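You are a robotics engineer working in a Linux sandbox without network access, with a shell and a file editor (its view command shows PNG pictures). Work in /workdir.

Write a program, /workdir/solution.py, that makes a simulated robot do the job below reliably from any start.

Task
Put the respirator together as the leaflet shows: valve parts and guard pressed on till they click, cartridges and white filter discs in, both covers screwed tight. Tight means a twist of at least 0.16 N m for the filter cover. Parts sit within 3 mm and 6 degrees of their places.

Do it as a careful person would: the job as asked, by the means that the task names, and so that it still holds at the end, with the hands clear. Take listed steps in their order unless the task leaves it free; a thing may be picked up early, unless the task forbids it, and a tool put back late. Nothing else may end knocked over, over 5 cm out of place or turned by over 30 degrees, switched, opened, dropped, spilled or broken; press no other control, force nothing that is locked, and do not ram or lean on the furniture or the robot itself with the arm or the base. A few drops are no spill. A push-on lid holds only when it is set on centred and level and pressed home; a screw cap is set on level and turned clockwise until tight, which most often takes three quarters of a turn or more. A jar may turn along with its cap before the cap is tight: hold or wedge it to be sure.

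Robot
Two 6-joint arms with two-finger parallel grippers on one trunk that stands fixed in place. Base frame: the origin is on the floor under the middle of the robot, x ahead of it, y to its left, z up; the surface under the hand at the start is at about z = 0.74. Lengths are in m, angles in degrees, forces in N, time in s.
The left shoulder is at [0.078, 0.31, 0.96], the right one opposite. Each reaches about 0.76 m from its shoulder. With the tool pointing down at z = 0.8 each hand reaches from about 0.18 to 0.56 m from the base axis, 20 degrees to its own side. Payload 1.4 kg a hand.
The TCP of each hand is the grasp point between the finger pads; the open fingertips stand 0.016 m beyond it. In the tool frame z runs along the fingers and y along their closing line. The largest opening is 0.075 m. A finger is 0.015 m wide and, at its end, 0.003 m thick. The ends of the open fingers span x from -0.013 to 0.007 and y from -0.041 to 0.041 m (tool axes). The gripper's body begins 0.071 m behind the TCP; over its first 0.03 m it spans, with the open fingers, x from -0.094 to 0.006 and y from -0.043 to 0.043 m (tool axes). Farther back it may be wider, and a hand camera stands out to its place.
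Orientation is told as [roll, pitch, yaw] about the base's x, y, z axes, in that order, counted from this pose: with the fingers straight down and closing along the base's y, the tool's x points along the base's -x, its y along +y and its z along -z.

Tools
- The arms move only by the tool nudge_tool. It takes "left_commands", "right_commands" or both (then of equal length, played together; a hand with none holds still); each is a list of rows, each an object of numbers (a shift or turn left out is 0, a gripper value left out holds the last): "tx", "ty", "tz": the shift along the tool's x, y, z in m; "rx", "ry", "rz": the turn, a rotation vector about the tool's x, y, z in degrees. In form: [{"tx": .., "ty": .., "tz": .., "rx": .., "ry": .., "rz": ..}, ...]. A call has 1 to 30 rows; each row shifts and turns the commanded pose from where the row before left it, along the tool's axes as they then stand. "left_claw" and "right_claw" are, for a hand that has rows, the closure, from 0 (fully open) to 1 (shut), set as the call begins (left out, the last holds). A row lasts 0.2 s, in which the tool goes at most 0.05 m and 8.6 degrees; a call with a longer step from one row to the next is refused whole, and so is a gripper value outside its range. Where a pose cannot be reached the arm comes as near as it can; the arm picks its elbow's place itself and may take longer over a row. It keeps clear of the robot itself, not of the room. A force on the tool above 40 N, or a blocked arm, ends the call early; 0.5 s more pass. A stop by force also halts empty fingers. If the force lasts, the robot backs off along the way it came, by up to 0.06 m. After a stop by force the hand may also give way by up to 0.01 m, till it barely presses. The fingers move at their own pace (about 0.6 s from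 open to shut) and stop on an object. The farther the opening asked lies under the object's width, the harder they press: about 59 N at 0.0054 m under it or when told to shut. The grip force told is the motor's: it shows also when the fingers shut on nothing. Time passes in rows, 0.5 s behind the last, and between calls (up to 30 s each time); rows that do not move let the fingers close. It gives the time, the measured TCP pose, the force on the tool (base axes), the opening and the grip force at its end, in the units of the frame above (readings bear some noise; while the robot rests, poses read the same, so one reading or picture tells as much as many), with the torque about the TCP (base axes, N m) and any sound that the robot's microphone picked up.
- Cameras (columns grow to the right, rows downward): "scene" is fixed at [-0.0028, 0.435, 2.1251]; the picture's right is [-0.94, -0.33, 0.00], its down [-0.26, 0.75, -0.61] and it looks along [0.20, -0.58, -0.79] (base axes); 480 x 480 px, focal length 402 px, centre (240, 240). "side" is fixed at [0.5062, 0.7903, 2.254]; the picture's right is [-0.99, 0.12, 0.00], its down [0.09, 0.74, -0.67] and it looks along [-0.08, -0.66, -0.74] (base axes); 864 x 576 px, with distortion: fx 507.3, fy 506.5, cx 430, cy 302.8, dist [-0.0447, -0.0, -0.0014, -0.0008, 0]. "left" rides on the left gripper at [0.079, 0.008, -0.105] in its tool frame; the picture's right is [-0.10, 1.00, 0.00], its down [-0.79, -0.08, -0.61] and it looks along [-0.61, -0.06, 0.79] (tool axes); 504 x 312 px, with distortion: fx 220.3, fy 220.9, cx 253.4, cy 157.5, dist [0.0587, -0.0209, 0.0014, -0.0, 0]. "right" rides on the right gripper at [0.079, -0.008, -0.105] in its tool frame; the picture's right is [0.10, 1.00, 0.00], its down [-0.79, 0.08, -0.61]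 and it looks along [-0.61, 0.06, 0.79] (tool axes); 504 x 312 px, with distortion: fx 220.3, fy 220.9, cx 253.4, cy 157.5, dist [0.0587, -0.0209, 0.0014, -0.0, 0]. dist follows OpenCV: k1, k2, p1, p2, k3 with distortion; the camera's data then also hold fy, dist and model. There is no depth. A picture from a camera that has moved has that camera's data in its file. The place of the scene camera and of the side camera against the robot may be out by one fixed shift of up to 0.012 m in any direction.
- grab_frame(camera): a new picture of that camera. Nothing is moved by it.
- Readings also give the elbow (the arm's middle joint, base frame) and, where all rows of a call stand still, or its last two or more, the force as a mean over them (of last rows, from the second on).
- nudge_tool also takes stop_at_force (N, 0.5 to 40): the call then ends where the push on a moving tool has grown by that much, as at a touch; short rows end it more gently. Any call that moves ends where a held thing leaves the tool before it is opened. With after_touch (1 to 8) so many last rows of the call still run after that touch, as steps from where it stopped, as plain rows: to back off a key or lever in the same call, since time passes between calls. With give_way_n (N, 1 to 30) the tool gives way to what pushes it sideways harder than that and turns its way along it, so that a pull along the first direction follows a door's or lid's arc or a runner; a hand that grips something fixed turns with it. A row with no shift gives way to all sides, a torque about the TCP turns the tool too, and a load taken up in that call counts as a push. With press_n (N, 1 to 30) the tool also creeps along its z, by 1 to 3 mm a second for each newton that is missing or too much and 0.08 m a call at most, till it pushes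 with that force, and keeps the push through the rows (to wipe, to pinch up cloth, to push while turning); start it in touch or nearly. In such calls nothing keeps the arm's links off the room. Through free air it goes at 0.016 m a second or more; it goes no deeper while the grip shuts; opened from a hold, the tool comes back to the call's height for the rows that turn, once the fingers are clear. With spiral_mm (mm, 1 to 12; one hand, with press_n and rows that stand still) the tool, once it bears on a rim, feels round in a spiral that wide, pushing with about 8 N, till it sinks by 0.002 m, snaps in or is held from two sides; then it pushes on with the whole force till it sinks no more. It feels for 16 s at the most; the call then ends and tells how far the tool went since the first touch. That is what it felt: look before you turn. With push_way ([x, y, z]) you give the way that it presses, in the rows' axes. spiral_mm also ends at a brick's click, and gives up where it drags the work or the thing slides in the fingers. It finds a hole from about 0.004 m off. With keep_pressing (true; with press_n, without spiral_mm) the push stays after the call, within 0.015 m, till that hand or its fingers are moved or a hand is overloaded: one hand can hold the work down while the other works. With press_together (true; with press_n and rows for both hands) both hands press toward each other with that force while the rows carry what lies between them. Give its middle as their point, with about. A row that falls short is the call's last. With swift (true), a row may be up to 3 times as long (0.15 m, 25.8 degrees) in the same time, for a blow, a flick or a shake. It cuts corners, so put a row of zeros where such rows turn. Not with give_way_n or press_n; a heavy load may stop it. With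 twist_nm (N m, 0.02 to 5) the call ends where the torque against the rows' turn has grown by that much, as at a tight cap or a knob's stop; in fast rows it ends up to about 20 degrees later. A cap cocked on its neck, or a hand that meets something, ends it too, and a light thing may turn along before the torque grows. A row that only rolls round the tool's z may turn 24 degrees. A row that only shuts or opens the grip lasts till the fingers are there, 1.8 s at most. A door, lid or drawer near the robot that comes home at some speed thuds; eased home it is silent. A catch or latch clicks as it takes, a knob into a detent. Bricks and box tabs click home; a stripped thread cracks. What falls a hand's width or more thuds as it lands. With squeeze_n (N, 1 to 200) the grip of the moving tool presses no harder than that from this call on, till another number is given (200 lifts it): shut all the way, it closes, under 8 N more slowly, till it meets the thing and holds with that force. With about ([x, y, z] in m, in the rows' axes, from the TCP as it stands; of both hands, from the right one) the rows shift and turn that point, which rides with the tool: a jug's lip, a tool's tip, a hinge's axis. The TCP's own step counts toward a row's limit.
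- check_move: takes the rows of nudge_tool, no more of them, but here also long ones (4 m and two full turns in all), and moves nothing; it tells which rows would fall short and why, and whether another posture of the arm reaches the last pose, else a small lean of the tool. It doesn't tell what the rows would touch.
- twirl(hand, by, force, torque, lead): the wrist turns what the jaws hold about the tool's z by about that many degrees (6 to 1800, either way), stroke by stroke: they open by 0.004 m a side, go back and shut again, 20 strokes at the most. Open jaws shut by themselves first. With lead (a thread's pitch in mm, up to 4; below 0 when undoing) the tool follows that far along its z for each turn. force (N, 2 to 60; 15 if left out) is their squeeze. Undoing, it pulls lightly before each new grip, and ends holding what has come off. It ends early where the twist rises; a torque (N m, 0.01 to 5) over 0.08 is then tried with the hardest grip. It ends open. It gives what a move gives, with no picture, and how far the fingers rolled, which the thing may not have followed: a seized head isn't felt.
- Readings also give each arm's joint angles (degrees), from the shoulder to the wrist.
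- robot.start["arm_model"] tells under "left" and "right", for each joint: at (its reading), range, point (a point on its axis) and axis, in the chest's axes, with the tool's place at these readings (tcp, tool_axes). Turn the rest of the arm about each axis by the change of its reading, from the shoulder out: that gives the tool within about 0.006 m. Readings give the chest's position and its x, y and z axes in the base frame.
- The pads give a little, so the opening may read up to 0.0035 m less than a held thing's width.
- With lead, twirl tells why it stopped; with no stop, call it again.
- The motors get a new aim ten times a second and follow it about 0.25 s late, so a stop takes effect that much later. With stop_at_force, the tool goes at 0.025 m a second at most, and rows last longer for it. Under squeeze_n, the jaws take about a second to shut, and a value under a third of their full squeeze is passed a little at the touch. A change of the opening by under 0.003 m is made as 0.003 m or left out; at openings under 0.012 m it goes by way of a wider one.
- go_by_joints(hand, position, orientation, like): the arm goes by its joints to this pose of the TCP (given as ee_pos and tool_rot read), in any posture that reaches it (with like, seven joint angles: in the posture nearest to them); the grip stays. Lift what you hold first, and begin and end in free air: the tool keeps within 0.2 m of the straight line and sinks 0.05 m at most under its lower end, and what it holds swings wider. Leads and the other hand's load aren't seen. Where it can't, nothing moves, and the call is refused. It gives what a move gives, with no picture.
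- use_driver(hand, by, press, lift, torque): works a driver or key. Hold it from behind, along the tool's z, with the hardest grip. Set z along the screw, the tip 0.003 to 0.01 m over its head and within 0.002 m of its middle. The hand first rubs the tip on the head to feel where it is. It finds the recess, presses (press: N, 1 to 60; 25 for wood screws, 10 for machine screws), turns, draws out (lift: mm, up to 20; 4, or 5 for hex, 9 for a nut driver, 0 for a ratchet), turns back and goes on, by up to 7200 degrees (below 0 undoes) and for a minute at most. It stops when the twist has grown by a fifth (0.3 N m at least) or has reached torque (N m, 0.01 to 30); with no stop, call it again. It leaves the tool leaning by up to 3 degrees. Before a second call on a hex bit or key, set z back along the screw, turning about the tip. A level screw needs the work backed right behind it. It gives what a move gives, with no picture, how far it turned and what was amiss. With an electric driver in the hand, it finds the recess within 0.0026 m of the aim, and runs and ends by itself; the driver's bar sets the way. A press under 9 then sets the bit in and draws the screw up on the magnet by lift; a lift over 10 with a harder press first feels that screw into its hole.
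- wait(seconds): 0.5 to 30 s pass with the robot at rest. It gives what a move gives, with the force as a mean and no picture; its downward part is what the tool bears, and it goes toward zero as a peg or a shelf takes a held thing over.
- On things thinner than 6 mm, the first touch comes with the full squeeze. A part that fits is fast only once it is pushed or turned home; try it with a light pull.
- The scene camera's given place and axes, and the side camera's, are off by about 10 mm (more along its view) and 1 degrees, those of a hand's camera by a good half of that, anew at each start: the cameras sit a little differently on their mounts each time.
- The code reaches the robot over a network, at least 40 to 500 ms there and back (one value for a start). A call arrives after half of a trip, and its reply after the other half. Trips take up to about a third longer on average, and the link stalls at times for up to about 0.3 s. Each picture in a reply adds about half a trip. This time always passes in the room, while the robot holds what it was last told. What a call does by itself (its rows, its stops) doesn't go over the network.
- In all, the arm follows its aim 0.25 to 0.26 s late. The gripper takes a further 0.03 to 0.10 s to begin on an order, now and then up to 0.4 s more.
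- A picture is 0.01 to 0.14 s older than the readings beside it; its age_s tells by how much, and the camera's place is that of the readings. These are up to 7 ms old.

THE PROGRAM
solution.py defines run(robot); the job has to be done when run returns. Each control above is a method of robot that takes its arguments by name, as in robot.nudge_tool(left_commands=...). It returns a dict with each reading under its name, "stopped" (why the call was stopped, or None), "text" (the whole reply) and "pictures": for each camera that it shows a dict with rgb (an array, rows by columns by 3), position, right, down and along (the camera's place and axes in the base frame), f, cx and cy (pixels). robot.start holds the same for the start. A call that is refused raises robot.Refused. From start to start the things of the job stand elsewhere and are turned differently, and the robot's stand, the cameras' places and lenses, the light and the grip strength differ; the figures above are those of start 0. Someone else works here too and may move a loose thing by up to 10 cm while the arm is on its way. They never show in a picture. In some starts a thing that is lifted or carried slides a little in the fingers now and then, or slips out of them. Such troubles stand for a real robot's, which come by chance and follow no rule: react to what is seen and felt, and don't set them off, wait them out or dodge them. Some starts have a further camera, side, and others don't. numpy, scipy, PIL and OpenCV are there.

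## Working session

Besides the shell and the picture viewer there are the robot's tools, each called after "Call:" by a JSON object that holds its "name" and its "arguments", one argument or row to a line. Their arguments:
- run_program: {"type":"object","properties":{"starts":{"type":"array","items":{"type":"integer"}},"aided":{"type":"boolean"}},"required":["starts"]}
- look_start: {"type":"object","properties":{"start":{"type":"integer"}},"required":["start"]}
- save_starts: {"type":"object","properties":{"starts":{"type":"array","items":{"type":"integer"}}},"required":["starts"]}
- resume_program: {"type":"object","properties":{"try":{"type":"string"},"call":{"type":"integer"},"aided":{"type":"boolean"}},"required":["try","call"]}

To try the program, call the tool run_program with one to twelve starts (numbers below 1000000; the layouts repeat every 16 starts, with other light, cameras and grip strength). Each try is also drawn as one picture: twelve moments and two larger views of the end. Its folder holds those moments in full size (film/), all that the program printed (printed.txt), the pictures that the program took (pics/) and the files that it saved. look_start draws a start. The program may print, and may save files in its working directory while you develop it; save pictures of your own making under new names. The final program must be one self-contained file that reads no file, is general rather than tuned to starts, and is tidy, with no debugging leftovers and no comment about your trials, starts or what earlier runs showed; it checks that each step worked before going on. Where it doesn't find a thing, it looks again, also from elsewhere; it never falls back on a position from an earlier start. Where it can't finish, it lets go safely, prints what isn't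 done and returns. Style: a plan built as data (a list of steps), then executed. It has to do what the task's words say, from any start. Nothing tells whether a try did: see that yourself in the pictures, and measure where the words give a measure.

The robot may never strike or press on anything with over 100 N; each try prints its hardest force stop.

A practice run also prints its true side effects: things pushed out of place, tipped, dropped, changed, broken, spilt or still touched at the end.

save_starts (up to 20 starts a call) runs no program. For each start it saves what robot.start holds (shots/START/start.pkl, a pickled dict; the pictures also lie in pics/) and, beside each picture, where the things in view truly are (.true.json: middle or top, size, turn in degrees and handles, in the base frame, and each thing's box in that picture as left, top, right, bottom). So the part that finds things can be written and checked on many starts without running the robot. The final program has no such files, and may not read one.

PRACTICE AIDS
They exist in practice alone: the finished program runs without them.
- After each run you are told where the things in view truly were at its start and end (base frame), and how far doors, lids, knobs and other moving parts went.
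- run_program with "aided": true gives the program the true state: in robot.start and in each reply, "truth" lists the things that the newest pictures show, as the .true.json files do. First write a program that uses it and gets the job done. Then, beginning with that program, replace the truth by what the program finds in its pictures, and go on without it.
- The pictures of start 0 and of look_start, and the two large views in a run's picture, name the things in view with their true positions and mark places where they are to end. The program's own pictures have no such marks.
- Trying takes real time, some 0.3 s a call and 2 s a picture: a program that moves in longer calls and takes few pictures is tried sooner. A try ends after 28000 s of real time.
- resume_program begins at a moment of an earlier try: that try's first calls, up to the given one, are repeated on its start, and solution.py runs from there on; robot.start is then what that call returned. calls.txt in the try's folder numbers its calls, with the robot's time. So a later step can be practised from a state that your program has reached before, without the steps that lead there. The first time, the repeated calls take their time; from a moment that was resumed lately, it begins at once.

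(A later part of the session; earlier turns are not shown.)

```bash
cd /workdir && cat src/i_job.py; cat dev/hooks.py; cat dev/build.py
```

```text
# ---------------------------------------------------------------- handling the parts

CREEP = doubt(0.4, 0.4)                         # how a held part may shift between two looks
SLIDE = doubt((1, 1, 0.15), (0.2, 0.2, 1))      # how the facepiece may slide when it is touched
PRESS_FORCES = (9, 14, 19, 24, 28, 32, 35, 38)
CLICKING = ("seat", "orange", "guard", "blue")
TIGHT_TWIST = 0.3                               # N m, well over the 0.16 asked for
TIGHT_HEIGHT = 69.5                             # mm, of the foot of a cover that is screwed home


def watch(scene, arm, *parts, least=None):
    """Looks how the held part sits, and whether these others are still about where they were thought to be."""
    if arm.held:
        arm.held.loosen(CREEP)
    shown = scene.look(arm)
    for part in parts + (arm.held,):
        if part and shown[part] is False:
            found, before = scene.view.found[part], scene.belief.snapshot()
            part.loosen(doubt(3, 8) if part is arm.held else doubt((4, 4, 0.3), (0.3, 0.3, 5)))
            if scene.view.measure(part, least=least or 0.58, count=1.15 * found.sum()):
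                part.missed = 0
                continue
            scene.belief.restore(before)
            if part is not arm.held and not least:
                if found.mean() < 0.4:
                    raise Trouble(f"the {NAMES[part.kind]} has moved")
                part.missed = 0


def close_on(arm, how):
    arm.send(still=9, opening=0, squeeze_n=how.squeeze)
    if not 0.35 * how.width < arm.tool.opening / MM < how.width + 4:
        raise Trouble("the grip missed")


def take(scene, grip):
    """Comes down round a part, grips it and lifts it."""
    arm, part, how = grip.arm, grip.part, grip.how
    clear = how.top - how.low
    scene.park(scene.arms[OTHER[arm.hand]])
    arm.release = min((how.width + 2 * how.gap) * MM, FULL_OPENING)
    arm.travel(grip_pose(grip), opening=arm.release)
    watch(scene, arm, part)
    for up, pace in ((clear + 35, 1), (clear + 7, 0.3)):
        arm.line(grip_pose(grip, up), pace=pace)
        watch(scene, arm, part)
    arm.trim(grip_pose(grip, clear + 4), TIP, 0.8 * MM, 3 * MM)
    watch(scene, arm, part)
    for up in np.linspace(clear + 4, 0, int((clear + 4) / 8) + 2)[1:]:
        arm.trim(grip_pose(grip, up), TIP, MM, (3 if up else 1.2) * MM, tries=3 if up else 6)
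    watch(scene, arm, part)
    if norm(arm.miss(grip_pose(grip), TIP)) > 3.5 * MM:
        raise Trouble("the fingers do not get round the " + NAMES[part.kind])
    close_on(arm, how)
    part.hand_to(arm.tool)
    part.loosen(doubt((0.7, 1.5, 0.7), 3 if how.width < 35 else 1))
    arm.held, part.site = part, None
    watch(scene, arm)
    arm.rise(arm.tool.pose.t[2] + 0.055, pace=0.4)
    watch(scene, arm)


def let_go(scene, arm, opening, onto):
    arm.relax()
    part, arm.held, arm.release = arm.held, None, opening
    part.hand_to(onto)
    arm.send(still=5, opening=opening)


def put_down(scene, arm, pose, z=HOVER_Z):
    """Sets the held part down on the board, with the hand at this pose."""
    part = arm.held
    arm.travel(pose, z, pace=0.6)
    watch(scene, arm)
    arm.line(pose.shifted(12 * MM * UP), pace=0.5)
    watch(scene, arm)
    for up in (5, 0, -3):
        arm.trim(pose.shifted(up * MM * UP), TIP, 1.5 * MM, tries=3)
    let_go(scene, arm, arm.release, None)
    part.loosen(doubt(3, 12 if abs(part.pose.R[2, 2]) < 0.99 else 4))
    scene.level(part, BOARD_Z)
    arm.rise()
    watch(scene, arm, part)


def unload(scene, arm, taker):
    """Frees a hand: the facepiece goes back to its place, another part to where 'taker' reaches it."""
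    if arm.held is scene.face:
        put_down(scene, arm, scene.face_stood @ scene.face.local.inv(), arm.tool.pose.t[2])
    else:
        put_down(scene, arm, holding(arm, arm.held.local, *choose_rest(scene, arm, taker)))


def make_handy(scene, sites):
    """Moves the facepiece to where the arms reach these sites with ease."""
    for _ in range(3):
        shift = choose_shift(scene, sites)
        if not shift:
            return
        grip, goal = shift
        scene.face_stood = scene.face.pose
        take(scene, grip)
        put_down(scene, grip.arm, goal @ scene.face.local.inv(), grip.arm.tool.pose.t[2])


def place_on(scene, part, site):
    """How far a part is off the axis of a site, and the height of its foot, in mm."""
    off = (part.against(scene.face)[0].t - SITES[site]) / MM
    return norm(off[:2]), off[2]


def lower_in(scene, arm, site):
    """Brings the held part over a site and lowers it until it rests there."""
    part, face = arm.held, scene.face
    how = HANDLING[part.kind]

    def at(z, aside=(0, 0)):
        return holding(arm, part.local, face.pose(SITES[site] + np.r_[aside, z] * MM))

    arm.travel(at(how.above))
    watch(scene, arm, face)
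    for up, pace in ((20, 1), (6, 0.25)):
        arm.line(at(how.above + up), pace=pace)
        watch(scene, arm, face)
    if part.missed > 2:
        raise Trouble(f"the {NAMES[part.kind]} has slipped")
    for aside in [(0, 0), (0, 0), *(1.3 * COMPASS[::4]), *(2.3 * COMPASS[2::4])]:
        for _ in range(4):
            arm.trim(at(how.above, aside), part.local.t, over=2.5 * MM)
            watch(scene, arm, face)
            if norm(arm.miss(at(how.above, aside), part.local.t)[:2]) < 0.7 * MM:
                break
        for z in np.linspace(how.above, how.seated, int((how.above - how.seated) / 4.5) + 2)[1:]:
            miss = arm.trim(at(z, aside), part.local.t, 0.7 * MM, (2 if z > how.seated else 1) * MM, tries=3)
            face.loosen(SLIDE)
            watch(scene, arm, face)
            if miss[2] < -3 * MM:
                break
        if part.kind == "white":
            return
        arm.send([arm.pushing(arm.tool.q, part.local.t, -force * UP) for force in (2, 4, 5)], still=3)
        face.loosen(SLIDE)
        watch(scene, arm, face)
        if place_on(scene, part, site)[1] < how.seated + how.leeway:
            return
        arm.relax()
    raise Trouble(f"the {NAMES[part.kind]} does not go into its place")


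def press_home(scene, arm, site):
    """Pushes harder and harder until it clicks. The push slants toward the facepiece's middle, lest it tip."""
    part, clicks = arm.held, scene.clicks
    if HANDLING[part.kind].squeeze < 20:
        arm.send(still=5, opening=0, squeeze_n=20)
    q, start = arm.tool.q, arm.tool.pose.t
    way = -UP - 0.2 * scene.face.pose.R @ SITES[site] / norm(SITES[site]) * (site in CUPS)
    force = 5
    for more in PRESS_FORCES:
        stop = arm.send([arm.pushing(q, part.local.t, way * each) for each in np.linspace(force, more, 4)[1:]],
                        still=3, may_stop=True)
        force = more * (not stop)
        if stop or scene.clicks > clicks or norm(arm.tool.pose.t - start) > 0.025:
            break
    if force:
        arm.send([arm.pushing(q, part.local.t, way * each) for each in np.linspace(force, 0, 6)[1:]], still=2, may_stop=True)
    scene.face.loosen(3 * SLIDE)
    if scene.clicks == clicks:
        raise Trouble(f"the {NAMES[part.kind]} did not click")


def sweep(arm, start, centre, angle, push=0, **options):
    """Turns the hand from a pose about the upright through a point, pushing down with so many N."""
    q, lag, commands = arm.tool.q, 0, []
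    for part in np.linspace(0, angle, int(abs(angle) / (5 * DEG)) + 2)[1:]:
        turn = rot(UP * part)
        before, q = q, arm.tool.joints_for(Pose(centre + turn @ (start.t - centre), turn @ start.R))[0]
        lag = np.clip(lag + 2 * (q - before), -JOINT_LAG, JOINT_LAG)
        commands.append(arm.pushing(q + lag, TIP, -push * UP))
    return arm.send(commands, still=3, **options)


def catch_thread(scene, arm, site):
    """The first little turn, after which the cover stays on."""
    sweep(arm, arm.tool.pose, arm.held.pose.t, -18 * DEG, push=4)
    scene.face.loosen(doubt((3, 3, 0.15), (0.2, 0.2, 6)))


def leave_on(scene, arm, site):
    """Lets go of the part at a site and checks that it sits there."""
    part, face = arm.held, scene.face
    how = HANDLING[part.kind]
    let_go(scene, arm, min((how.width + 10) * MM, FULL_OPENING), face)
    seated = Pose(SITES[site] + UP * how.seated * MM, turn_onto(part.local.R[:, 2], UP) @ part.local.R)
    part.restart(seated, doubt((3, 3, 0.4) if part.kind == "white" else (0.6, 0.6, 3), 2), face)
    face.loosen(SLIDE)
    part.site, part.missed = site, 0
    watch(scene, arm, face)
    arm.rise()
    watch(scene, arm, face)
    off, height = place_on(scene, part, site)
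    if part.kind in CLICKING:
        part.restart(seated, doubt(0, 0), face)
    elif part.missed > 1 or off > 2.4 or height > how.seated + how.leeway:
        part.hand_to(None)
        part.loosen(doubt(4, 6))
        part.site = None
        raise Trouble(f"the {NAMES[part.kind]} does not sit in its place")
    elif part.kind != "cover":
        part.restart(Pose([*part.local.t[:2], seated.t[2]]), doubt(0, 0), face)
    part.firm = part.kind != "cover"


def fit(scene, step):
    """Fits one part of a kind, or at least brings it nearer to that."""
    free = [site for site in step.sites if all(part.kind != step.kind for part in scene.fitted(site))]
    arm = next((arm for arm in scene.arms.values() if arm.held), None)
    if arm and arm.held is scene.face:
        return unload(scene, arm, arm)
    scene.survey([part for part in scene.parts if not part.site and not (arm and part is arm.held)])
    if not arm:
        scene.settle()
        make_handy(scene, step.sites)
        grip = choose_grip(scene, [part for part in scene.parts if part.kind == step.kind and not part.site], free)[0]
        take(scene, grip)
        arm = grip.arm
    part, how = arm.held, HANDLING[arm.held.kind]
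    axis = part.local.R[:, 2]
    handy = (part.kind == step.kind and part.missed < 3 and abs(axis[1]) < 0.2
             and -3 < np.arctan2(-axis[0], -axis[2]) / DEG < how.steepest + 5)
    sites = [site for site in free if handy and serves(scene, arm, part.local, how, site) > 0]
    if not sites:
        places = np.array([scene.face.pose(SITES[site]) for site in free])
        return unload(scene, arm, min(scene.arms.values(), key=lambda each: each.distance(places).min()))
    site = min(sites, key=lambda site: arm.distance(scene.face.pose(SITES[site])))
    scene.park(scene.arms[OTHER[arm.hand]])
    lower_in(scene, arm, site)
    if step.finish:
        step.finish(scene, arm, site)
    leave_on(scene, arm, site)


def leave_fork(scene, holder):
    """Draws a hand that lies low and flat back before it rises."""
    pose = holder.tool.pose
    if pose.R[2, 2] > -0.75 and pose.t[2] < HOVER_Z - 0.03 and not holder.held:
        back = -pose.R[:, 2] * [1, 1, 0]
        holder.send([Pose(0.05 * back / norm(back) + 0.015 * UP) @ holder.command], pace=0.3, may_stop=True)


def tighten(scene, step):
    """Screws a cover on, stroke by stroke, while the other hand keeps the facepiece from turning along."""
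    face, how = scene.face, HANDLING["cover"]
    cover = next(part for part in scene.parts if part.kind == "cover" and part.site and not part.firm)
    for arm in scene.arms.values():
        if arm.held:
            unload(scene, arm, arm)
    scene.survey([part for part in scene.parts if not part.site])
    make_handy(scene, CUPS)
    strokes = choose_strokes(scene, cover.site)
    arm, holder = strokes.arm, strokes.holder

    def ready(up=0):
        return at_site(scene, cover.site, TURNING_Z + up * MM, strokes.first, strokes.lean)

    scene.park(holder)
    arm.release = holder.release = FULL_OPENING
    arm.travel(ready(), opening=FULL_OPENING)
    watch(scene, arm, face)
    holder.travel(fork_pose(scene, *strokes.fork, 70), opening=FULL_OPENING)
    for back, pace in ((70, 0.7), (50, 0.3), (25, 0.2), (0, 0.2)):
        watch(scene, holder, face, least=0.35)
        holder.line(fork_pose(scene, *strokes.fork, back), pace=pace)
    face.loosen(SLIDE)
    watch(scene, arm, face)
    arm.line(ready(24), pace=0.5)
    watch(scene, arm, face)
    for up in (21, 14, 7):
        arm.trim(ready(up), TIP, 0.8 * MM, 3 * MM, tries=4)
    stops = 0
    for _ in range(int(950 * DEG / (strokes.first - strokes.last)) + 2):
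        arm.trim(ready(), TIP, 1.2 * MM, 2.5 * MM, tries=4)
        close_on(arm, how)
        stop = sweep(arm, arm.tool.pose, arm.tool.pose(TIP), strokes.last - strokes.first, push=4,
                     twist_nm=TIGHT_TWIST, may_stop=True)
        arm.relax()
        arm.send(still=4, opening=FULL_OPENING)
        face.loosen(doubt((6, 6, 0.15), (0.2, 0.2, 8)) if stop else doubt((2, 2, 0.15), (0.2, 0.2, 3)))
        cover.loosen(doubt((0, 0, 0.5), 0))
        watch(scene, arm, face, cover)
        stops = (stops + 1) * ("torque" in str(stop))
        if stops == 2:
            break
        heading = np.arctan2(-arm.tool.pose.R[1, 0], -arm.tool.pose.R[0, 0])
        back = (strokes.first - heading + np.pi / 2) % (2 * np.pi) - np.pi / 2
        sweep(arm, at_site(scene, cover.site, TURNING_Z, heading, strokes.lean), ready()(TIP), back)
        face.loosen(SLIDE)
        watch(scene, arm, face)
    if stops < 2 or place_on(scene, cover, cover.site)[1] > TIGHT_HEIGHT + 2:
        raise Trouble("the cover does not screw on as it should")
    cover.restart(Pose(SITES[cover.site] + UP * TIGHT_HEIGHT * MM), doubt(0, 0), face)
    cover.firm = True
    arm.rise()
    leave_fork(scene, holder)
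    scene.park(holder)


def recover(scene):
    """Brings both hands into free air, holding only what they still have."""
    for arm in sorted(scene.arms.values(), key=lambda arm: arm.tool.pose.R[2, 2]):
        part = arm.held
        if part and arm.tool.opening < 0.3 * HANDLING[part.kind].width * MM:
            part.hand_to(None)
            arm.held, part.seen = None, 0
        if not arm.held and arm.tool.pose.t[2] < HOVER_Z - 0.012:
            arm.send(still=5, opening=arm.release, may_stop=True)
        leave_fork(scene, arm)
        arm.rise()


# ---------------------------------------------------------------- the job

def find(scene, step):
    scene.board, scene.ground = find_furniture(scene.survey([scene.face], least=2 * len(LOOKOUTS)))


def done(scene, step):
    if step.skill is find:
        return scene.board is not None
    fitted = [part for part in scene.parts if part.kind == step.kind and part.site]
    return sum(part.firm or step.skill is fit for part in fitted) >= step.count


Step = namedtuple("Step", "text skill kind sites count finish", defaults=(None,) * 4)
PLAN = [
    Step("find the facepiece and the parts", find),
    Step("press the valve seat into the small port", fit, "seat", PORT, 1, press_home),
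    Step("press the orange disc onto the seat's pin", fit, "orange", PORT, 1, press_home),
    Step("press the guard on", fit, "guard", PORT, 1, press_home),
    Step("press a blue disc onto the pin in one cup", fit, "blue", CUPS, 1, press_home),
    Step("press a blue disc onto the pin in the other cup", fit, "blue", CUPS, 2, press_home),
    Step("put one cartridge in", fit, "cartridge", CUPS, 1),
    Step("put the other cartridge in", fit, "cartridge", CUPS, 2),
    Step("lay a white disc on one cartridge", fit, "white", CUPS, 1),
    Step("lay a white disc on the other cartridge", fit, "white", CUPS, 2),
    Step("set one cover on", fit, "cover", CUPS, 1, catch_thread),
    Step("screw that cover tight", tighten, "cover", CUPS, 1),
    Step("set the other cover on", fit, "cover", CUPS, 2, catch_thread),
    Step("screw that cover tight too", tighten, "cover", CUPS, 2),
]
TRIES = 8


def attempt(scene, text, skill, *arguments):
    try:
        skill(scene, *arguments)
    except (Trouble, scene.robot.Refused) as trouble:
        print(f"{text}: {trouble}")
        return False
    return True


def run(robot):
    scene, tries = Scene(robot), dict.fromkeys(PLAN, 0)
    while True:
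        step = next((step for step in PLAN if not done(scene, step)), None)
        if step is None or tries[step] == TRIES:
            break
        tries[step] += 1
        if not attempt(scene, step.text, step.skill, step):
            any(attempt(scene, "get clear", recover) for _ in range(3))
    for arm in scene.arms.values():
        for _ in range(3):
            if arm.held:
                attempt(scene, "put down what is in hand", unload, arm, arm)
        attempt(scene, "draw back", Scene.park, arm)
    left = [step.text for step in PLAN if not done(scene, step)]
    print("Not done: " + "; ".join(left) if left else "The respirator is put together.")
import pickle,os,time,traceback,sys
np.set_printoptions(precision=1,suppress=True,linewidth=220)
KIND={'respirator facepiece':'facepiece','valve seat':'seat','orange valve disc':'orange','valve guard':'guard','blue valve disc':'blue','filter cartridge':'cartridge','white filter disc':'white','filter cover':'cover'}
LOG=open('log.txt','w')
def note(*a): print(*a,file=LOG,flush=True)
class Spy:
    def __init__(s,robot): s.robot=robot; s.start=robot.start; s.Refused=robot.Refused; s.n=0; s.seen=[]; s.log=[('start',{},s.slim(robot.start))]; s.eat(robot.start)
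    def slim(s,r):
        r=dict(r)
        if r.get('pictures'): r['pictures']={c:{**p,'rgb':cv2.imencode('.png',p['rgb'][...,::-1])[1].tobytes()} for c,p in r['pictures'].items()}
        return r
    def eat(s,r):
        if r.get('truth'): s.seen=r['truth']
    def __getattr__(s,name):
        f=getattr(s.robot,name)
        def g(**kw):
            try: r=f(**kw)
            except s.Refused as e: s.log.append((name,kw,{'refused':str(e)})); note('   REFUSED',name,e); raise
            s.n+=1; s.eat(r); s.log.append((name,kw,s.slim(r)))
            extra={k:v for k,v in r.items() if k not in('pictures','truth','text','taken','stops so far','time','chest position','chest axes') and not k.startswith(('left_','right_')) and 'joints allow' not in k and v is not None}
            if extra and name!='check_move': note('   #%d'%s.n,name,extra)
            return r
        return g
    def save(s): pickle.dump(s.log,open('log.pkl','wb'))
def overlay(v,name,sc=2):
    im=cv2.resize(np.clip(255*(v.rgb/255)**0.75*(1-0.15*v.blind[...,None]),0,255).astype(np.uint8),None,fx=sc,fy=sc,interpolation=cv2.INTER_CUBIC)
    for p in v.belief.parts:
        pose=p.against(v.camera)[0]; X,n,s=v.outline(p,pose)
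        if len(X):
            for u in v.project(pose(X)): cv2.circle(im,tuple(np.round((u+.5)*sc-.5).astype(int)),0,(255,0,0),-1)
    cv2.imwrite(name+'.jpg',im[::-1,::-1,::-1])
def truth_of(sc,part):
    c=[t for t in sc.robot.seen if KIND.get(t['name'])==part.kind]
    return min(c,key=lambda t:norm(t['centre']-part.middle)) if c else None
def f1(v): return '('+' '.join('%.1f'%x for x in v)+')'
def f0(v): return '('+' '.join('%.0f'%x for x in v)+')'
def yaw(R): return np.degrees(np.arctan2(R[1,0],R[0,0]))
def tilt(R): return np.degrees(np.arccos(min(1,R[2,2])))
def describe(sc,part):
    f=sc.face; t=truth_of(sc,part); tf=truth_of(sc,f); s=part.kind[:4]; rel=part.against(f)[0]
    site=min(SITES.values(),key=lambda x:norm(x[:2]-rel.t[:2]))
    if part is not f and norm(site[:2]-rel.t[:2])<0.015:
        s+=' on'+f1((rel.t-site)*1000)+' t%.1f'%tilt(rel.R)
        if t and tf: s+=' true'+f1((rot(-UP*tf['yaw']*DEG)@(np.array(t['centre'])-tf['centre'])+[0,0,0.039-HEIGHT[part.kind]/2]-site)*1000)+' t%d'%t['tilt']+(' y%d'%((t['yaw']-tf['yaw'])%360) if part.kind=='cover' else '')
    else:
        s+=f0(part.middle*1000)+' t%.0f'%tilt(part.pose.R)+(' y%.0f'%yaw(part.pose.R) if part is f else '')
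        if t: s+=' err'+f0((part.middle-t['centre'])*1000)+' t%d'%t['tilt']+(' y%d'%t['yaw'] if part is f else '')
    return s
SHARES={}
_measure=View.measure
def measure_(v,part,*a,**k):
    r=_measure(v,part,*a,**k)
    if not a: SHARES.setdefault(part,[]).append('-' if r is None else '%d%s'%(100*v.found[part].mean(),'' if r else '!'))
    return r
View.measure=measure_
_watch=watch
def watch(sc,arm,*parts,**k):
    SHARES.clear(); fr=sys._getframe(2); bad=True
    try: r=_watch(sc,arm,*parts,**k); bad=False; return r
    finally:
        note('#%d %s:%d %s'%(sc.robot.n,fr.f_code.co_name,fr.f_lineno,arm.hand[0]),' | '.join(describe(sc,p)+' s'+','.join(SHARES.get(p,[])) for p in parts+tuple(q for q in sc.parts if q not in parts and (q is arm.held or fr.f_code.co_name=='leave_on' and q.site and not q.firm))),'F'+f0(sc.reply.get(arm.hand+'_mean force',arm.reading('ft_force'))),'w%.1f'%(1000*arm.tool.opening))
        if bad: overlay(sc.view,'v%04d'%sc.robot.n)
_look=Scene.look
def look_(sc,arm,search=False):
    r=_look(sc,arm,search)
    if search: note('#%d search %s'%(sc.robot.n,arm.hand[0]),' '.join('%s%d/%d'%(p.kind[:2],p.seen,p.missed) for p in sc.parts if not p.site))
    return r
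Scene.look=look_
def traced(name,say=lambda *a,**k:''):
    f=globals()[name]
    def g(*a,**k):
        sc=next((x for x in a if isinstance(x,Scene)),None) or a[0].scene
        note('>> #%d %s'%(sc.robot.n,name),say(*a,**k),'t=%.0f real=%.0f'%(sc.reply['time'],time.time()-T0))
        try: return f(*a,**k)
        except Trouble as e: note('!! #%d %s: %s'%(sc.robot.n,name,e)); raise
    globals()[name]=g; return f,g
T0=time.time()
swap=dict([traced('take',lambda sc,g:'%s %s lean %d turn %d cost %.1f'%(g.arm.hand,g.part.kind,g.lean,(g.heading-g.arm.bearing(g.part.pose.t))/DEG,g.cost)),
  traced('put_down',lambda sc,a,p,*z:f0(p.t*1000)),traced('lower_in',lambda sc,a,s:s+' in hand'+f1(a.held.local.t*1000)+f0(a.held.local.R[:,2]*57.3)),traced('press_home'),traced('catch_thread'),traced('recover'),traced('find'),
  traced('fit',lambda sc,s:s.text),traced('tighten')])
PLAN=[s._replace(skill=swap.get(s.skill,s.skill),finish=swap.get(s.finish,s.finish)) for s in PLAN]
_trim=Arm.trim
def trim_(arm,pose,point,*a,**k):
    n=arm.scene.robot.n; m0=arm.miss(pose,point); m=_trim(arm,pose,point,*a,**k); note('     trim',f1(m0*1000),'->',f1(m*1000),arm.scene.robot.n-n); return m
Arm.trim=trim_
_send=Arm.send
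def send_(arm,*a,**k):
    p=arm.tool.pose
    try: return _send(arm,*a,**k)
    finally:
        who=sys._getframe(1).f_code.co_name; sc=arm.scene
        if who in('press_home','sweep','relax','close_on'):
            t=truth_of(sc,sc.face); note('     #%d %s'%(sc.robot.n,who),'F'+f1(sc.reply.get(arm.hand+'_mean force',arm.reading('ft_force'))),'Tz %.2f'%arm.reading('torque')[2],'moved'+f1((arm.tool.pose.t-p.t)*1000),'yaw %.0f'%yaw(arm.tool.pose.R@p.R.T),'w%.1f'%(1000*arm.tool.opening),'g%.0f'%arm.reading('grip_force'))
Arm.send=send_
OPS=[]; DEPTH=[0]; SC=[]
def ident(x):
    sc=SC[0]
    if isinstance(x,Part): return ('@part',sc.parts.index(x))
    if isinstance(x,Tool): return ('@tool',x.hand)
    if isinstance(x,Arm): return ('@arm',x.hand)
    if isinstance(x,Scene): return ('@scene',0)
    if isinstance(x,Pose): return ('@pose',x.t.copy(),x.R.copy())
    return x
def recorded(owner,name):
    f=getattr(owner,name) if owner else globals()[name]
    def g(*a,**k):
        if SC and not DEPTH[0]:
            sc=SC[0]; fr=sys._getframe(1)
            OPS.append((name,len(sc.robot.log),[ident(x) for x in a],k,[(p.site,p.seen,p.firm) for p in sc.parts],{h:ident(x.held) for h,x in sc.arms.items()},fr.f_code.co_name,fr.f_lineno))
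        DEPTH[0]+=1
        try: return f(*a,**k)
        finally: DEPTH[0]-=1
    if owner: setattr(owner,name,g)
    else: globals()[name]=g
for o,n in ((Frame,'loosen'),(Frame,'hand_to'),(Frame,'restart'),(Scene,'look'),(Scene,'level'),(Scene,'settle'),(None,'watch')): recorded(o,n)
_tloosen=Tool.loosen
_init=Scene.__init__
def init_(sc,robot): _init(sc,robot); SC.append(sc)
Scene.__init__=init_
_run=run
def run(robot):
    spy=Spy(robot)
    try: _run(spy)
    except Exception: note(traceback.format_exc()); raise
    finally: note('END real=%.0f calls=%d'%(time.time()-T0,spy.n)); spy.save(); pickle.dump((OPS,SC[0].ground),open('ops.pkl','wb'))
import glob,sys
def source(upto='z',extra=()):
    return '\n'.join(open(f).read() for f in sorted(glob.glob('/workdir/src/?_*.py')) if f.split('/')[-1][0]<=upto)+''.join('\n'+open(f).read() for f in extra)
def load(upto='z'):
    import types; m=types.ModuleType('S'); sys.modules['S']=m; open('/tmp/S.py','w').write(source(upto)); exec(compile(source(upto),'/tmp/S.py','exec'),m.__dict__); return m
if __name__=='__main__':
    open('/workdir/solution.py','w').write(source(sys.argv[1] if len(sys.argv)>1 else 'z',sys.argv[2:]))
```

```bash
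cd /workdir && ls runs/030_start21 | head -30; ls runs/030_start21/film; cat dev/replay.py; cat dev/t_plan.py; cat dev/lg.sh dev/tg.sh; cat dev/jq.py dev/wh.py
```

```text
calls.txt
film
film.png
log.pkl
log.txt
ops.pkl
pics
printed.txt
solution.py
v0900.jpg
v1002.jpg
v1039.jpg
00_0s.png
01_50s.png
02_109s.png
03_174s.png
04_269s.png
05_415s.png
06_640s.png
07_794s.png
08_980s.png
09_1205s.png
10_1563s.png
11_1886s.png
"""replay.py run [upto] : re-runs the estimator on a logged try with the present sources; writes /tmp/rp_<run>.txt and .pkl"""
import sys,os,pickle,io; sys.path.insert(0,'/workdir/dev')
import build; S=build.load('z')
src=open('/workdir/dev/hooks.py').read(); src=src[:src.index('_watch=watch')].replace("LOG=open('log.txt','w')","")
exec(src,S.__dict__); from S import *
def replay(run,upto=10**9,each=None,out=None):
    L=pickle.load(open(f'/workdir/runs/{run}/log.pkl','rb')); OPS,ground=pickle.load(open(f'/workdir/runs/{run}/ops.pkl','rb'))
    class R:
        start=L[0][2]; i=1; seen=[]; n=0
        def next(s):
            name,kw,r=L[s.i]; s.i+=1; s.n+='refused' not in r
            if r.get('truth'): s.seen=r['truth']
            return name,r
        def grab_frame(s,camera):
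            name,r=s.next(); assert name=='grab_frame'; p=r['pictures'][camera]
            return {'pictures':{camera:{**p,'rgb':cv2.imdecode(np.frombuffer(p['rgb'],np.uint8),1)[...,::-1]}}}
        def any(s): return s.cur
    rb=R(); sc=Scene(rb); sc.ground=ground; rec=[]; fresh={}
    def obj(x):
        if isinstance(x,tuple) and x and isinstance(x[0],str) and x[0][0]=='@':
            return {'@part':lambda:sc.parts[x[1]],'@tool':lambda:sc.arms[x[1]].tool,'@arm':lambda:sc.arms[x[1]],'@scene':lambda:sc,'@pose':lambda:Pose(x[1],x[2])}[x[0]]()
        return x
    for name,at,a,k,state,held,who,line in OPS:
        while rb.i<at:
            nm,r=rb.next()
            if 'time' in r: rb.cur=r; sc.call('any')
        if rb.n>upto: break
        a=[obj(x) for x in a]
        for p,st in zip(sc.parts,state):
            was=p.firm; p.site=st[0]; p.firm=st[2] if len(st)>2 else bool(p.site and p.kind!='cover' and fresh.get(p,0)<=0)
            if run<'031' and p.kind=='white' and p.site and not getattr(p,'pinned',0) and who not in('leave_on','let_go'):
                p.pinned=1; p.restart(Pose([*p.local.t[:2],0.0935]),doubt((0.7,0.7,0.2),0.2),sc.face)
        if run<'031' and os.environ.get('CALM') and who=='lower_in' and name=='loosen' and (h:=next(x.held for x in sc.arms.values() if x.held)).against(sc.face)[0].t[2]>{'cover':.082,'white':.097,'cartridge':.08,'guard':.06}.get(h.kind,0): continue
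        for h,x in held.items(): sc.arms[h].held=obj(x)
        if name=='restart': fresh[a[0]]=2
        if name=='watch':
            SHARES.clear(); bad=''
            try: S.watch(*a,**k)
            except Trouble as e: bad=' !!'
            for p in fresh: fresh[p]-=1
            txt='#%d %s %s '%(rb.n,who,a[1].hand[0])+' | '.join(describe(sc,p)+' s'+','.join(SHARES.get(p,[])) for p in a[2:]+[q for q in sc.parts if q not in a[2:] and (q is a[1].held or who=='leave_on' and q.site and not q.firm)])+bad
            if out: print(txt,file=out,flush=True)
            if each: each(sc,who,a[1],a[2:]+[q for q in sc.parts if q not in a[2:] and (q is a[1].held or who=='leave_on' and q.site and not q.firm)],bad)
        else:
            getattr(a[0],name)(*a[1:],**k)
            if name=='look' and out: print('#%d search'%rb.n,' '.join('%s%d/%d'%(p.kind[:2],p.seen,p.missed) for p in sc.parts if not p.site),file=out,flush=True)
    return sc
def true_rel(sc,part):
    t=truth_of(sc,part); tf=truth_of(sc,sc.face)
    if t and tf: return rot(-UP*tf['yaw']*DEG)@(np.array(t['centre'])-tf['centre'])+[0,0,0.039-HEIGHT[part.kind]/2]
def biases(run,upto=10**9):
    rows=[]
    def each(sc,who,arm,parts,bad):
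        for p in parts:
            if p is not sc.face and p.parent is not None and (tr:=true_rel(sc,p)) is not None and tr[2]<0.105 and tr[2]>0.045:
                rel=p.against(sc.face)[0]; d=sc.face.pose.R@(rel(UP*HEIGHT[p.kind]/2)-UP*HEIGHT[p.kind]/2-tr); b=arm.bearing(p.pose.t)
                if truth_of(sc,sc.face)['tilt']==0: rows.append((p.kind,'held' if p is arm.held else 'on',arm.hand,rot(-UP*b)@d*1000,np.mean(sc.view.found.get(p,np.nan)),np.mean(sc.view.found.get(sc.face,np.nan))))
    replay(run,upto,each,open('/tmp/rp_%s.txt'%run,'w')); pickle.dump(rows,open('/tmp/rp_%s.pkl'%run,'wb')); return rows
def table(rows):
    for key in dict.fromkeys(r[:3] for r in rows):
        x=[r for r in rows if r[:3]==key]; d=np.array([r[3] for r in x]); print('%-9s %-4s %-5s n%3d  out/side/z'%(*key,len(x)),f1(d.mean(0)),'sd',f1(d.std(0)),'share min %.2f face %.2f'%(np.nanmin([r[4] for r in x]+[1]),np.nanmin([r[5] for r in x]+[1])))
if __name__=='__main__':
    table(biases(sys.argv[1],int(sys.argv[2]) if len(sys.argv)>2 else 10**9))
UPTO='h'
from dl import *
import S
np.set_printoptions(precision=0)
class Fake:
    def check_move(s,**k): return {'text':''}
def scene_for(s):
    _,T,V=D[s]; R=Fake(); R.start={}
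    for h in HANDS: R.start[h+'_ee_pos']=[0.24,0.42*SIDE[h],0.98]; R.start[h+'_tool_rot']=[0,0,0]
    sc=Scene(R); sc.park=lambda a:None; b=[t for t in T if 'board' in t['name']][0]
    sc.board,sc.ground=find_furniture([mkview(d) for d in V]); B=sc.board
    for t in T:
        if t['name'] in KIND:
            p=[p for p in sc.parts if p.kind==KIND[t['name']] and not p.seen][0]; p.seen=5; Rm=rot(UP*t['yaw']*DEG); c=np.array(t['centre'])
            if t['tilt']>2:
                l=B.inv()(c)[:2]; k=np.argmax(abs(l)-BOARD_HALF); d=B.R[:,k]*np.sign(l[k]); Rm=rot(np.cross(UP,d)*t['tilt']*DEG)@Rm
            p.restart(Pose(c-Rm@UP*(HEIGHT[p.kind]/2-(0.0015 if p.kind=='white' else 0)),Rm),doubt(1,1))
    return sc
def sim(s,noise=0):
    sc=scene_for(s); f=sc.face; o=[]; rng=np.random.default_rng(s+100*noise)
    if noise:
        for a in sc.arms.values(): a.tool.error[:6]=rng.normal(size=6)*JOINT_DOUBT*0.7
    yaw=lambda R:np.degrees(np.arctan2(R[1,0],R[0,0]))
    for kind,sites in (('seat',PORT),('orange',PORT),('guard',PORT))+tuple((k,CUPS) for k in ('blue','cartridge','white','cover') for _ in (0,1)):
      try:
        if not any(p.kind=='white' and p.site for p in sc.parts):
            for _ in range(3):
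                r=choose_shift(sc,sites)
                if not r: break
                g,goal=r; t=norm(rotvec(goal.R@f.pose.R.T))/DEG; f.local=goal; o.append('[F%s%d t%d>%d,%d/%d=%d]'%(g.arm.hand[0],g.lean,t,*goal.t[:2]*1000,yaw(goal.R),1000*strain(sc,goal.t[:2],goal.R,sites)))
        free=[x for x in sites if not any(p.kind==kind for p in sc.fitted(x))]; txt=kind[:2]
        for _ in range(4):
            g,site=choose_grip(sc,[p for p in sc.parts if p.kind==kind and not p.site],free); p=g.part
            txt+=' %s%d/%d'%(g.arm.hand[0],g.lean,(g.heading-g.arm.bearing(p.pose.t))/DEG)
            if site: break
            loc=grip_pose(g).inv()@p.pose; was=p.pose; g.arm.held=p; p.local=loc; p.parent=Frame(sc.belief,grip_pose(g),doubt(1,1)); g.arm.release=(g.how.width+2*g.how.gap)*MM
            taker=min(sc.arms.values(),key=lambda a:min(a.distance(f.pose(SITES[x])) for x in free))
            pt,turn,tilt=choose_rest(sc,g.arm,taker); g.arm.held=None; p.parent=None; p.local=Pose([*pt[:2],BOARD_Z]); txt+='>%d,%d'%tuple(pt[:2]*1000)+(' T%d'%(tilt/DEG) if tilt else '')
        else: raise Trouble('loop')
        p.site=site; p.parent=f; p.local=Pose(SITES[site]+UP*g.how.seated*MM); o.append(txt)
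        if kind=='cover':
            st=choose_strokes(sc,site); b=st.arm.bearing(f.pose(SITES[site])); p.firm=True; o.append('{%s%d %d..%d f%d}'%(st.arm.hand[0],st.lean,(st.first-b)/DEG,(st.last-b)/DEG,st.fork[2]))
      except Trouble as e: o.append('!!!%s %s'%(kind,e)); break
    print(s,'; '.join(o),flush=True)
if __name__=='__main__':
    t0=time.time()
    for s in range(int(sys.argv[1]),16,2): sim(s,int(sys.argv[2]))
    print(time.time()-t0)
#!/bin/bash
# lg.sh run from to : log lines between call numbers
awk -v a=$2 -v b=$3 '{ if (match($0,/#[0-9]+/)) n=substr($0,RSTART+1,RLENGTH-1)+0; if (n>=a && n<=b) print }' /workdir/runs/$1/log.txt | sed -E 's/face\([^|]*err\([^)]*\) (t[0-9]+ y-?[0-9]+)/f \1/; s/lower_in/li/; s/^ +/ /' | cut -c1-${4:-170}
#!/bin/bash
# tg.sh run from to: compact log of tightening
awk -v a=$2 -v b=$3 '{ if (match($0,/#[0-9]+/)) n=substr($0,RSTART+1,RLENGTH-1)+0; if (n>=a && n<=b) print }' /workdir/runs/$1/log.txt | grep -v -E "trim|relax|close_on|search" | grep -v -E "sweep.*g0$" | sed -E 's/tighten:[0-9]+ //; s/ F\([^)]*\) w[0-9.]+$//; s/^ +//; s/nudge_tool //; s/stopped in row//; s/; the commanded.*//; s/ \| whit.*//; s/moved\([^)]*\) //; s/cove on\([^ ]+ [^ ]+ /c(/; s/ t[0-9.]+ true\([^ ]+ [^ ]+ / true(/' | cut -c1-125
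import sys; sys.path.insert(0,'/workdir/dev')
import build,pickle; S=build.load('z'); from S import *
np.set_printoptions(precision=1,suppress=True,linewidth=200)
def track(run,hand):
    L=pickle.load(open(f'/workdir/runs/{run}/log.pkl','rb')); n=0; cmd=read_pose(L[0][2],hand); last=L[0][2]
    for name,kw,r in L[1:]:
        n+='refused' not in r
        if name=='go_by_joints' and kw['hand']==hand and 'refused' not in r: cmd=read_pose(last,hand); yield n,name,cmd,r,''
        if name=='nudge_tool' and hand+'_commands' in kw and 'refused' not in r:
            for x in kw[hand+'_commands']:
                m=np.array([x.get(k,0) for k in ROW_KEYS]); cmd=cmd@Pose(m[:3],rot(m[3:]*DEG))
            why=r['stopped'] or next((k for k in r if 'out of reach' in k),None)
            if why: cmd=read_pose(r,hand)
            yield n,len(kw[hand+'_commands']),cmd,r,why or ''
        if 'time' in r: last=r
if __name__=='__main__':
    run,hand,a,b=sys.argv[1],sys.argv[2],int(sys.argv[3]),int(sys.argv[4])
    for n,rows,cmd,r,why in track(run,hand):
        if a<=n<=b:
            p=read_pose(r,hand); q=inverse(hand,p)[0]; print(n,rows,'q',np.delete(r[hand+'_joint angles'],2),'lag',(inverse(hand,cmd)[0]-q)/DEG,why[:150])
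import pickle,sys,numpy as np,re
for d in sys.argv[1:]:
    L=pickle.load(open(f'/workdir/runs/{d}/log.pkl','rb')); hist={0:[],1:[]}; n=0
    for name,kw,r in L[1:]:
        n+='refused' not in r
        if name!='grab_frame': continue
        T=r.get('truth') or []; f=[t for t in T if 'facep' in t['name']]
        if not f or f[0]['tilt']>1: continue
        a=np.radians(f[0]['yaw']); R=np.array([[np.cos(a),np.sin(a)],[-np.sin(a),np.cos(a)]])
        for t in T:
            if 'white filter' in t['name'] and abs(t['centre'][2]-f[0]['centre'][2]-0.056)<0.0015:
                p=R@(np.array(t['centre'][:2])-f[0]['centre'][:2])*1000; k=int(p[0]<0); hist[k].append((n,*(p-[48*(1-2*k),10])))
    for k,h in hist.items():
        h=np.array(h); out=[]
        for i in range(0,len(h),max(6,len(h)//14)): c=h[i:i+6]; out.append('%d:(%.1f %.1f)'%(c[0,0],*np.median(c[:,1:],0)))
        print(d,k,' '.join(out))
```

View /workdir/start0/pics/000_side.png

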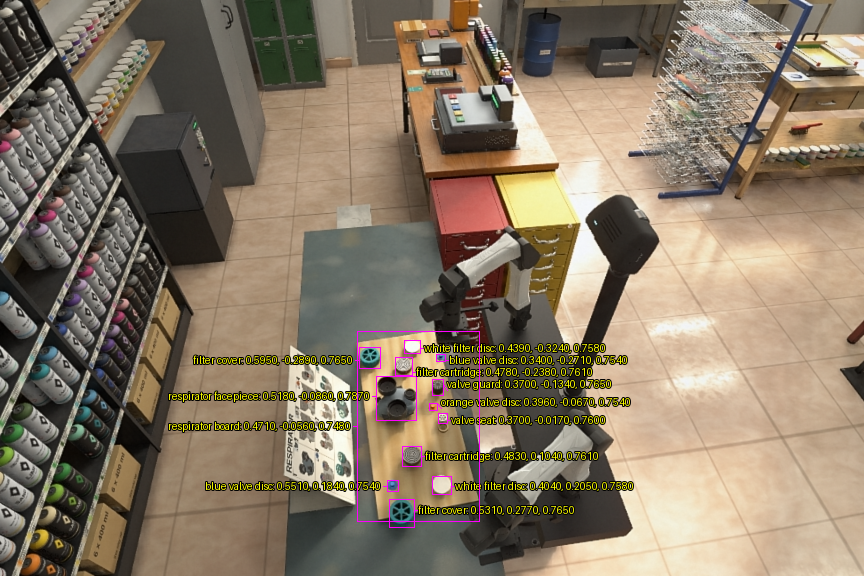

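```bash
cd /workdir && for s in 16 18 21 22 23; do echo == $s; grep -E '^(>>|!!)|heard' runs/030_start$s/log.txt | grep -v snap | sed -E 's/real=[0-9]+//; s/in hand.*t=/t=/' | awk '/set one cover/{f=1} f' | cut -c1-130 | head -34; done
```

```text
== 16
>> #589 fit set one cover on t=700 
>> #590 take left cover lean 8 turn 0 cost 6.8 t=700 
>> #611 lower_in second cup t=727 
!! #760 lower_in: the facepiece has moved
!! #760 fit: the facepiece has moved
>> #760 recover  t=889 
>> #761 fit set one cover on t=891 
>> #769 lower_in second cup t=911 
!! #1000 lower_in: the filter cover does not go into its place
!! #1000 fit: the filter cover does not go into its place
>> #1000 recover  t=1164 
>> #1001 fit set one cover on t=1166 
>> #1001 lower_in second cup t=1166 
!! #1251 lower_in: the filter cover does not go into its place
!! #1251 fit: the filter cover does not go into its place
>> #1251 recover  t=1432 
>> #1252 fit set one cover on t=1433 
>> #1252 lower_in second cup t=1433 
>> #1337 catch_thread  t=1520 
!! #1341 fit: the facepiece has moved
>> #1341 recover  t=1525 
>> #1343 tighten  t=1529 
!! #1379 tighten: the facepiece has moved
>> #1379 recover  t=1590 
>> #1384 tighten  t=1600 
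!! #1522 tighten: the facepiece has moved
>> #1522 recover  t=1856 
>> #1527 tighten  t=1865 
!! #1563 tighten: the facepiece has moved
>> #1563 recover  t=1928 
>> #1568 tighten  t=1937 
!! #1576 tighten: the facepiece has moved
>> #1576 recover  t=1960 
>> #1576 tighten  t=1960 
== 18
>> #735 fit set one cover on t=854 
>> #737 take right cover lean 8 turn 0 cost 6.5 t=860 
>> #756 lower_in second cup t=881 
!! #1054 lower_in: the filter cover does not go into its place
!! #1054 fit: the filter cover does not go into its place
>> #1054 recover  t=1189 
>> #1055 fit set one cover on t=1191 
>> #1055 lower_in second cup t=1191 
!! #1407 lower_in: the filter cover does not go into its place
!! #1407 fit: the filter cover does not go into its place
>> #1407 recover  t=1553 
>> #1408 fit set one cover on t=1554 
>> #1408 lower_in second cup t=1554 
>> #1450 catch_thread  t=1594 
>> #1456 tighten  t=1602 
>> #1624 fit set the other cover on t=1884 
>> #1626 take left cover lean 16 turn 0 cost 8.0 t=1889 
>> #1661 lower_in first cup t=1936 
   #2060 nudge_tool {'heard': 'thud'}
!! #2102 lower_in: the filter cover does not go into its place
!! #2102 fit: the filter cover does not go into its place
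>> #2102 recover  t=2699 
>> #2103 fit set the other cover on t=2701 
>> #2104 put_down (357 82 775) t=2701 
>> #2121 fit set the other cover on t=2734 
>> #2122 take left cover lean 16 turn -10 cost 8.2 t=2734 
!! #2153 take: the filter cover has moved
!! #2153 fit: the filter cover has moved
>> #2153 recover  t=2777 
>> #2155 fit set the other cover on t=2782 
!! #2255 fit: cannot find the filter cover
>> #2255 recover  t=2970 
>> #2255 fit set the other cover on t=2970 
!! #2355 fit: cannot find the filter cover
== 21
>> #732 fit set one cover on t=967 
>> #733 take left cover lean 8 turn 0 cost 6.1 t=967 
>> #756 lower_in second cup t=994 
>> #817 catch_thread  t=1056 
>> #823 tighten  t=1064 
!! #900 tighten: the facepiece has moved
>> #900 recover  t=1205 
>> #905 tighten  t=1214 
!! #1002 tighten: the facepiece has moved
>> #1002 recover  t=1392 
>> #1007 tighten  t=1401 
!! #1039 tighten: the facepiece has moved
>> #1039 recover  t=1450 
>> #1044 tighten  t=1460 
>> #1059 take right facepiece lean 10 turn -1 cost 0.4 t=1493 
!! #1096 take: the fingers do not get round the facepiece
!! #1096 tighten: the fingers do not get round the facepiece
>> #1096 recover  t=1561 
>> #1098 tighten  t=1565 
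>> #1100 take right facepiece lean 10 turn 18 cost 0.4 t=1565 
!! #1137 take: the fingers do not get round the facepiece
!! #1137 tighten: the fingers do not get round the facepiece
>> #1137 recover  t=1638 
>> #1140 tighten  t=1644 
>> #1142 take right facepiece lean 10 turn 8 cost 0.4 t=1644 
!! #1179 take: the fingers do not get round the facepiece
!! #1179 tighten: the fingers do not get round the facepiece
>> #1179 recover  t=1718 
>> #1182 tighten  t=1724 
>> #1184 take right facepiece lean 10 turn -1 cost 0.4 t=1724 
!! #1221 take: the fingers do not get round the facepiece
!! #1221 tighten: the fingers do not get round the facepiece
>> #1221 recover  t=1799 
>> #1224 tighten  t=1804 
== 22
>> #621 fit set one cover on t=883 
>> #623 take left cover lean 8 turn 0 cost 6.1 t=888 
>> #651 lower_in second cup t=926 
>> #687 catch_thread  t=972 
>> #693 tighten  t=980 
!! #805 tighten: the facepiece has moved
>> #805 recover  t=1194 
>> #810 tighten  t=1204 
!! #815 tighten: the facepiece has moved
>> #815 recover  t=1214 
>> #815 tighten  t=1214 
!! #819 tighten: the facepiece has moved
>> #819 recover  t=1220 
>> #819 tighten  t=1220 
!! #823 tighten: the facepiece has moved
>> #823 recover  t=1226 
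>> #823 tighten  t=1226 
!! #827 tighten: the facepiece has moved
>> #827 recover  t=1232 
>> #827 tighten  t=1232 
!! #831 tighten: the facepiece has moved
>> #831 recover  t=1237 
>> #831 tighten  t=1237 
!! #835 tighten: the facepiece has moved
>> #835 recover  t=1243 
>> #835 tighten  t=1243 
!! #839 tighten: the facepiece has moved
>> #839 recover  t=1250 
== 23
>> #677 fit set one cover on t=762 
>> #678 take left cover lean 8 turn 0 cost 6.7 t=762 
>> #706 lower_in first cup t=794 
>> #912 catch_thread  t=998 
>> #918 tighten  t=1006 
!! #1060 tighten: the facepiece has moved
>> #1060 recover  t=1252 
>> #1065 tighten  t=1261 
>> #1074 take left facepiece lean 10 turn -15 cost 0.5 t=1280 
>> #1113 put_down (373 -108 823) t=1327 
!! #1115 put_down: the left arm does not reach
!! #1115 tighten: the left arm does not reach
>> #1115 recover  t=1331 
>> #1116 tighten  t=1333 
>> #1116 put_down (338 -77 826) t=1333 
>> #1136 take left facepiece lean 14 turn 4 cost 0.5 t=1357 
>> #1170 put_down (371 -108 821) t=1397 
!! #1217 tighten: the facepiece has moved
>> #1217 recover  t=1458 
>> #1222 tighten  t=1467 
!! #1240 tighten: the facepiece has moved
>> #1240 recover  t=1499 
>> #1243 tighten  t=1505 
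!! #1343 tighten: cannot find the facepiece
>> #1343 recover  t=1710 
>> #1343 tighten  t=1710 
!! #1443 tighten: cannot find the facepiece
>> #1443 recover  t=1904 
>> #1443 tighten  t=1904 
!! #1543 tighten: cannot find the facepiece
>> #1543 recover  t=2100 
>> #1543 tighten  t=2100 
!! #1643 tighten: cannot find the facepiece
>> #1643 recover  t=2293 
```

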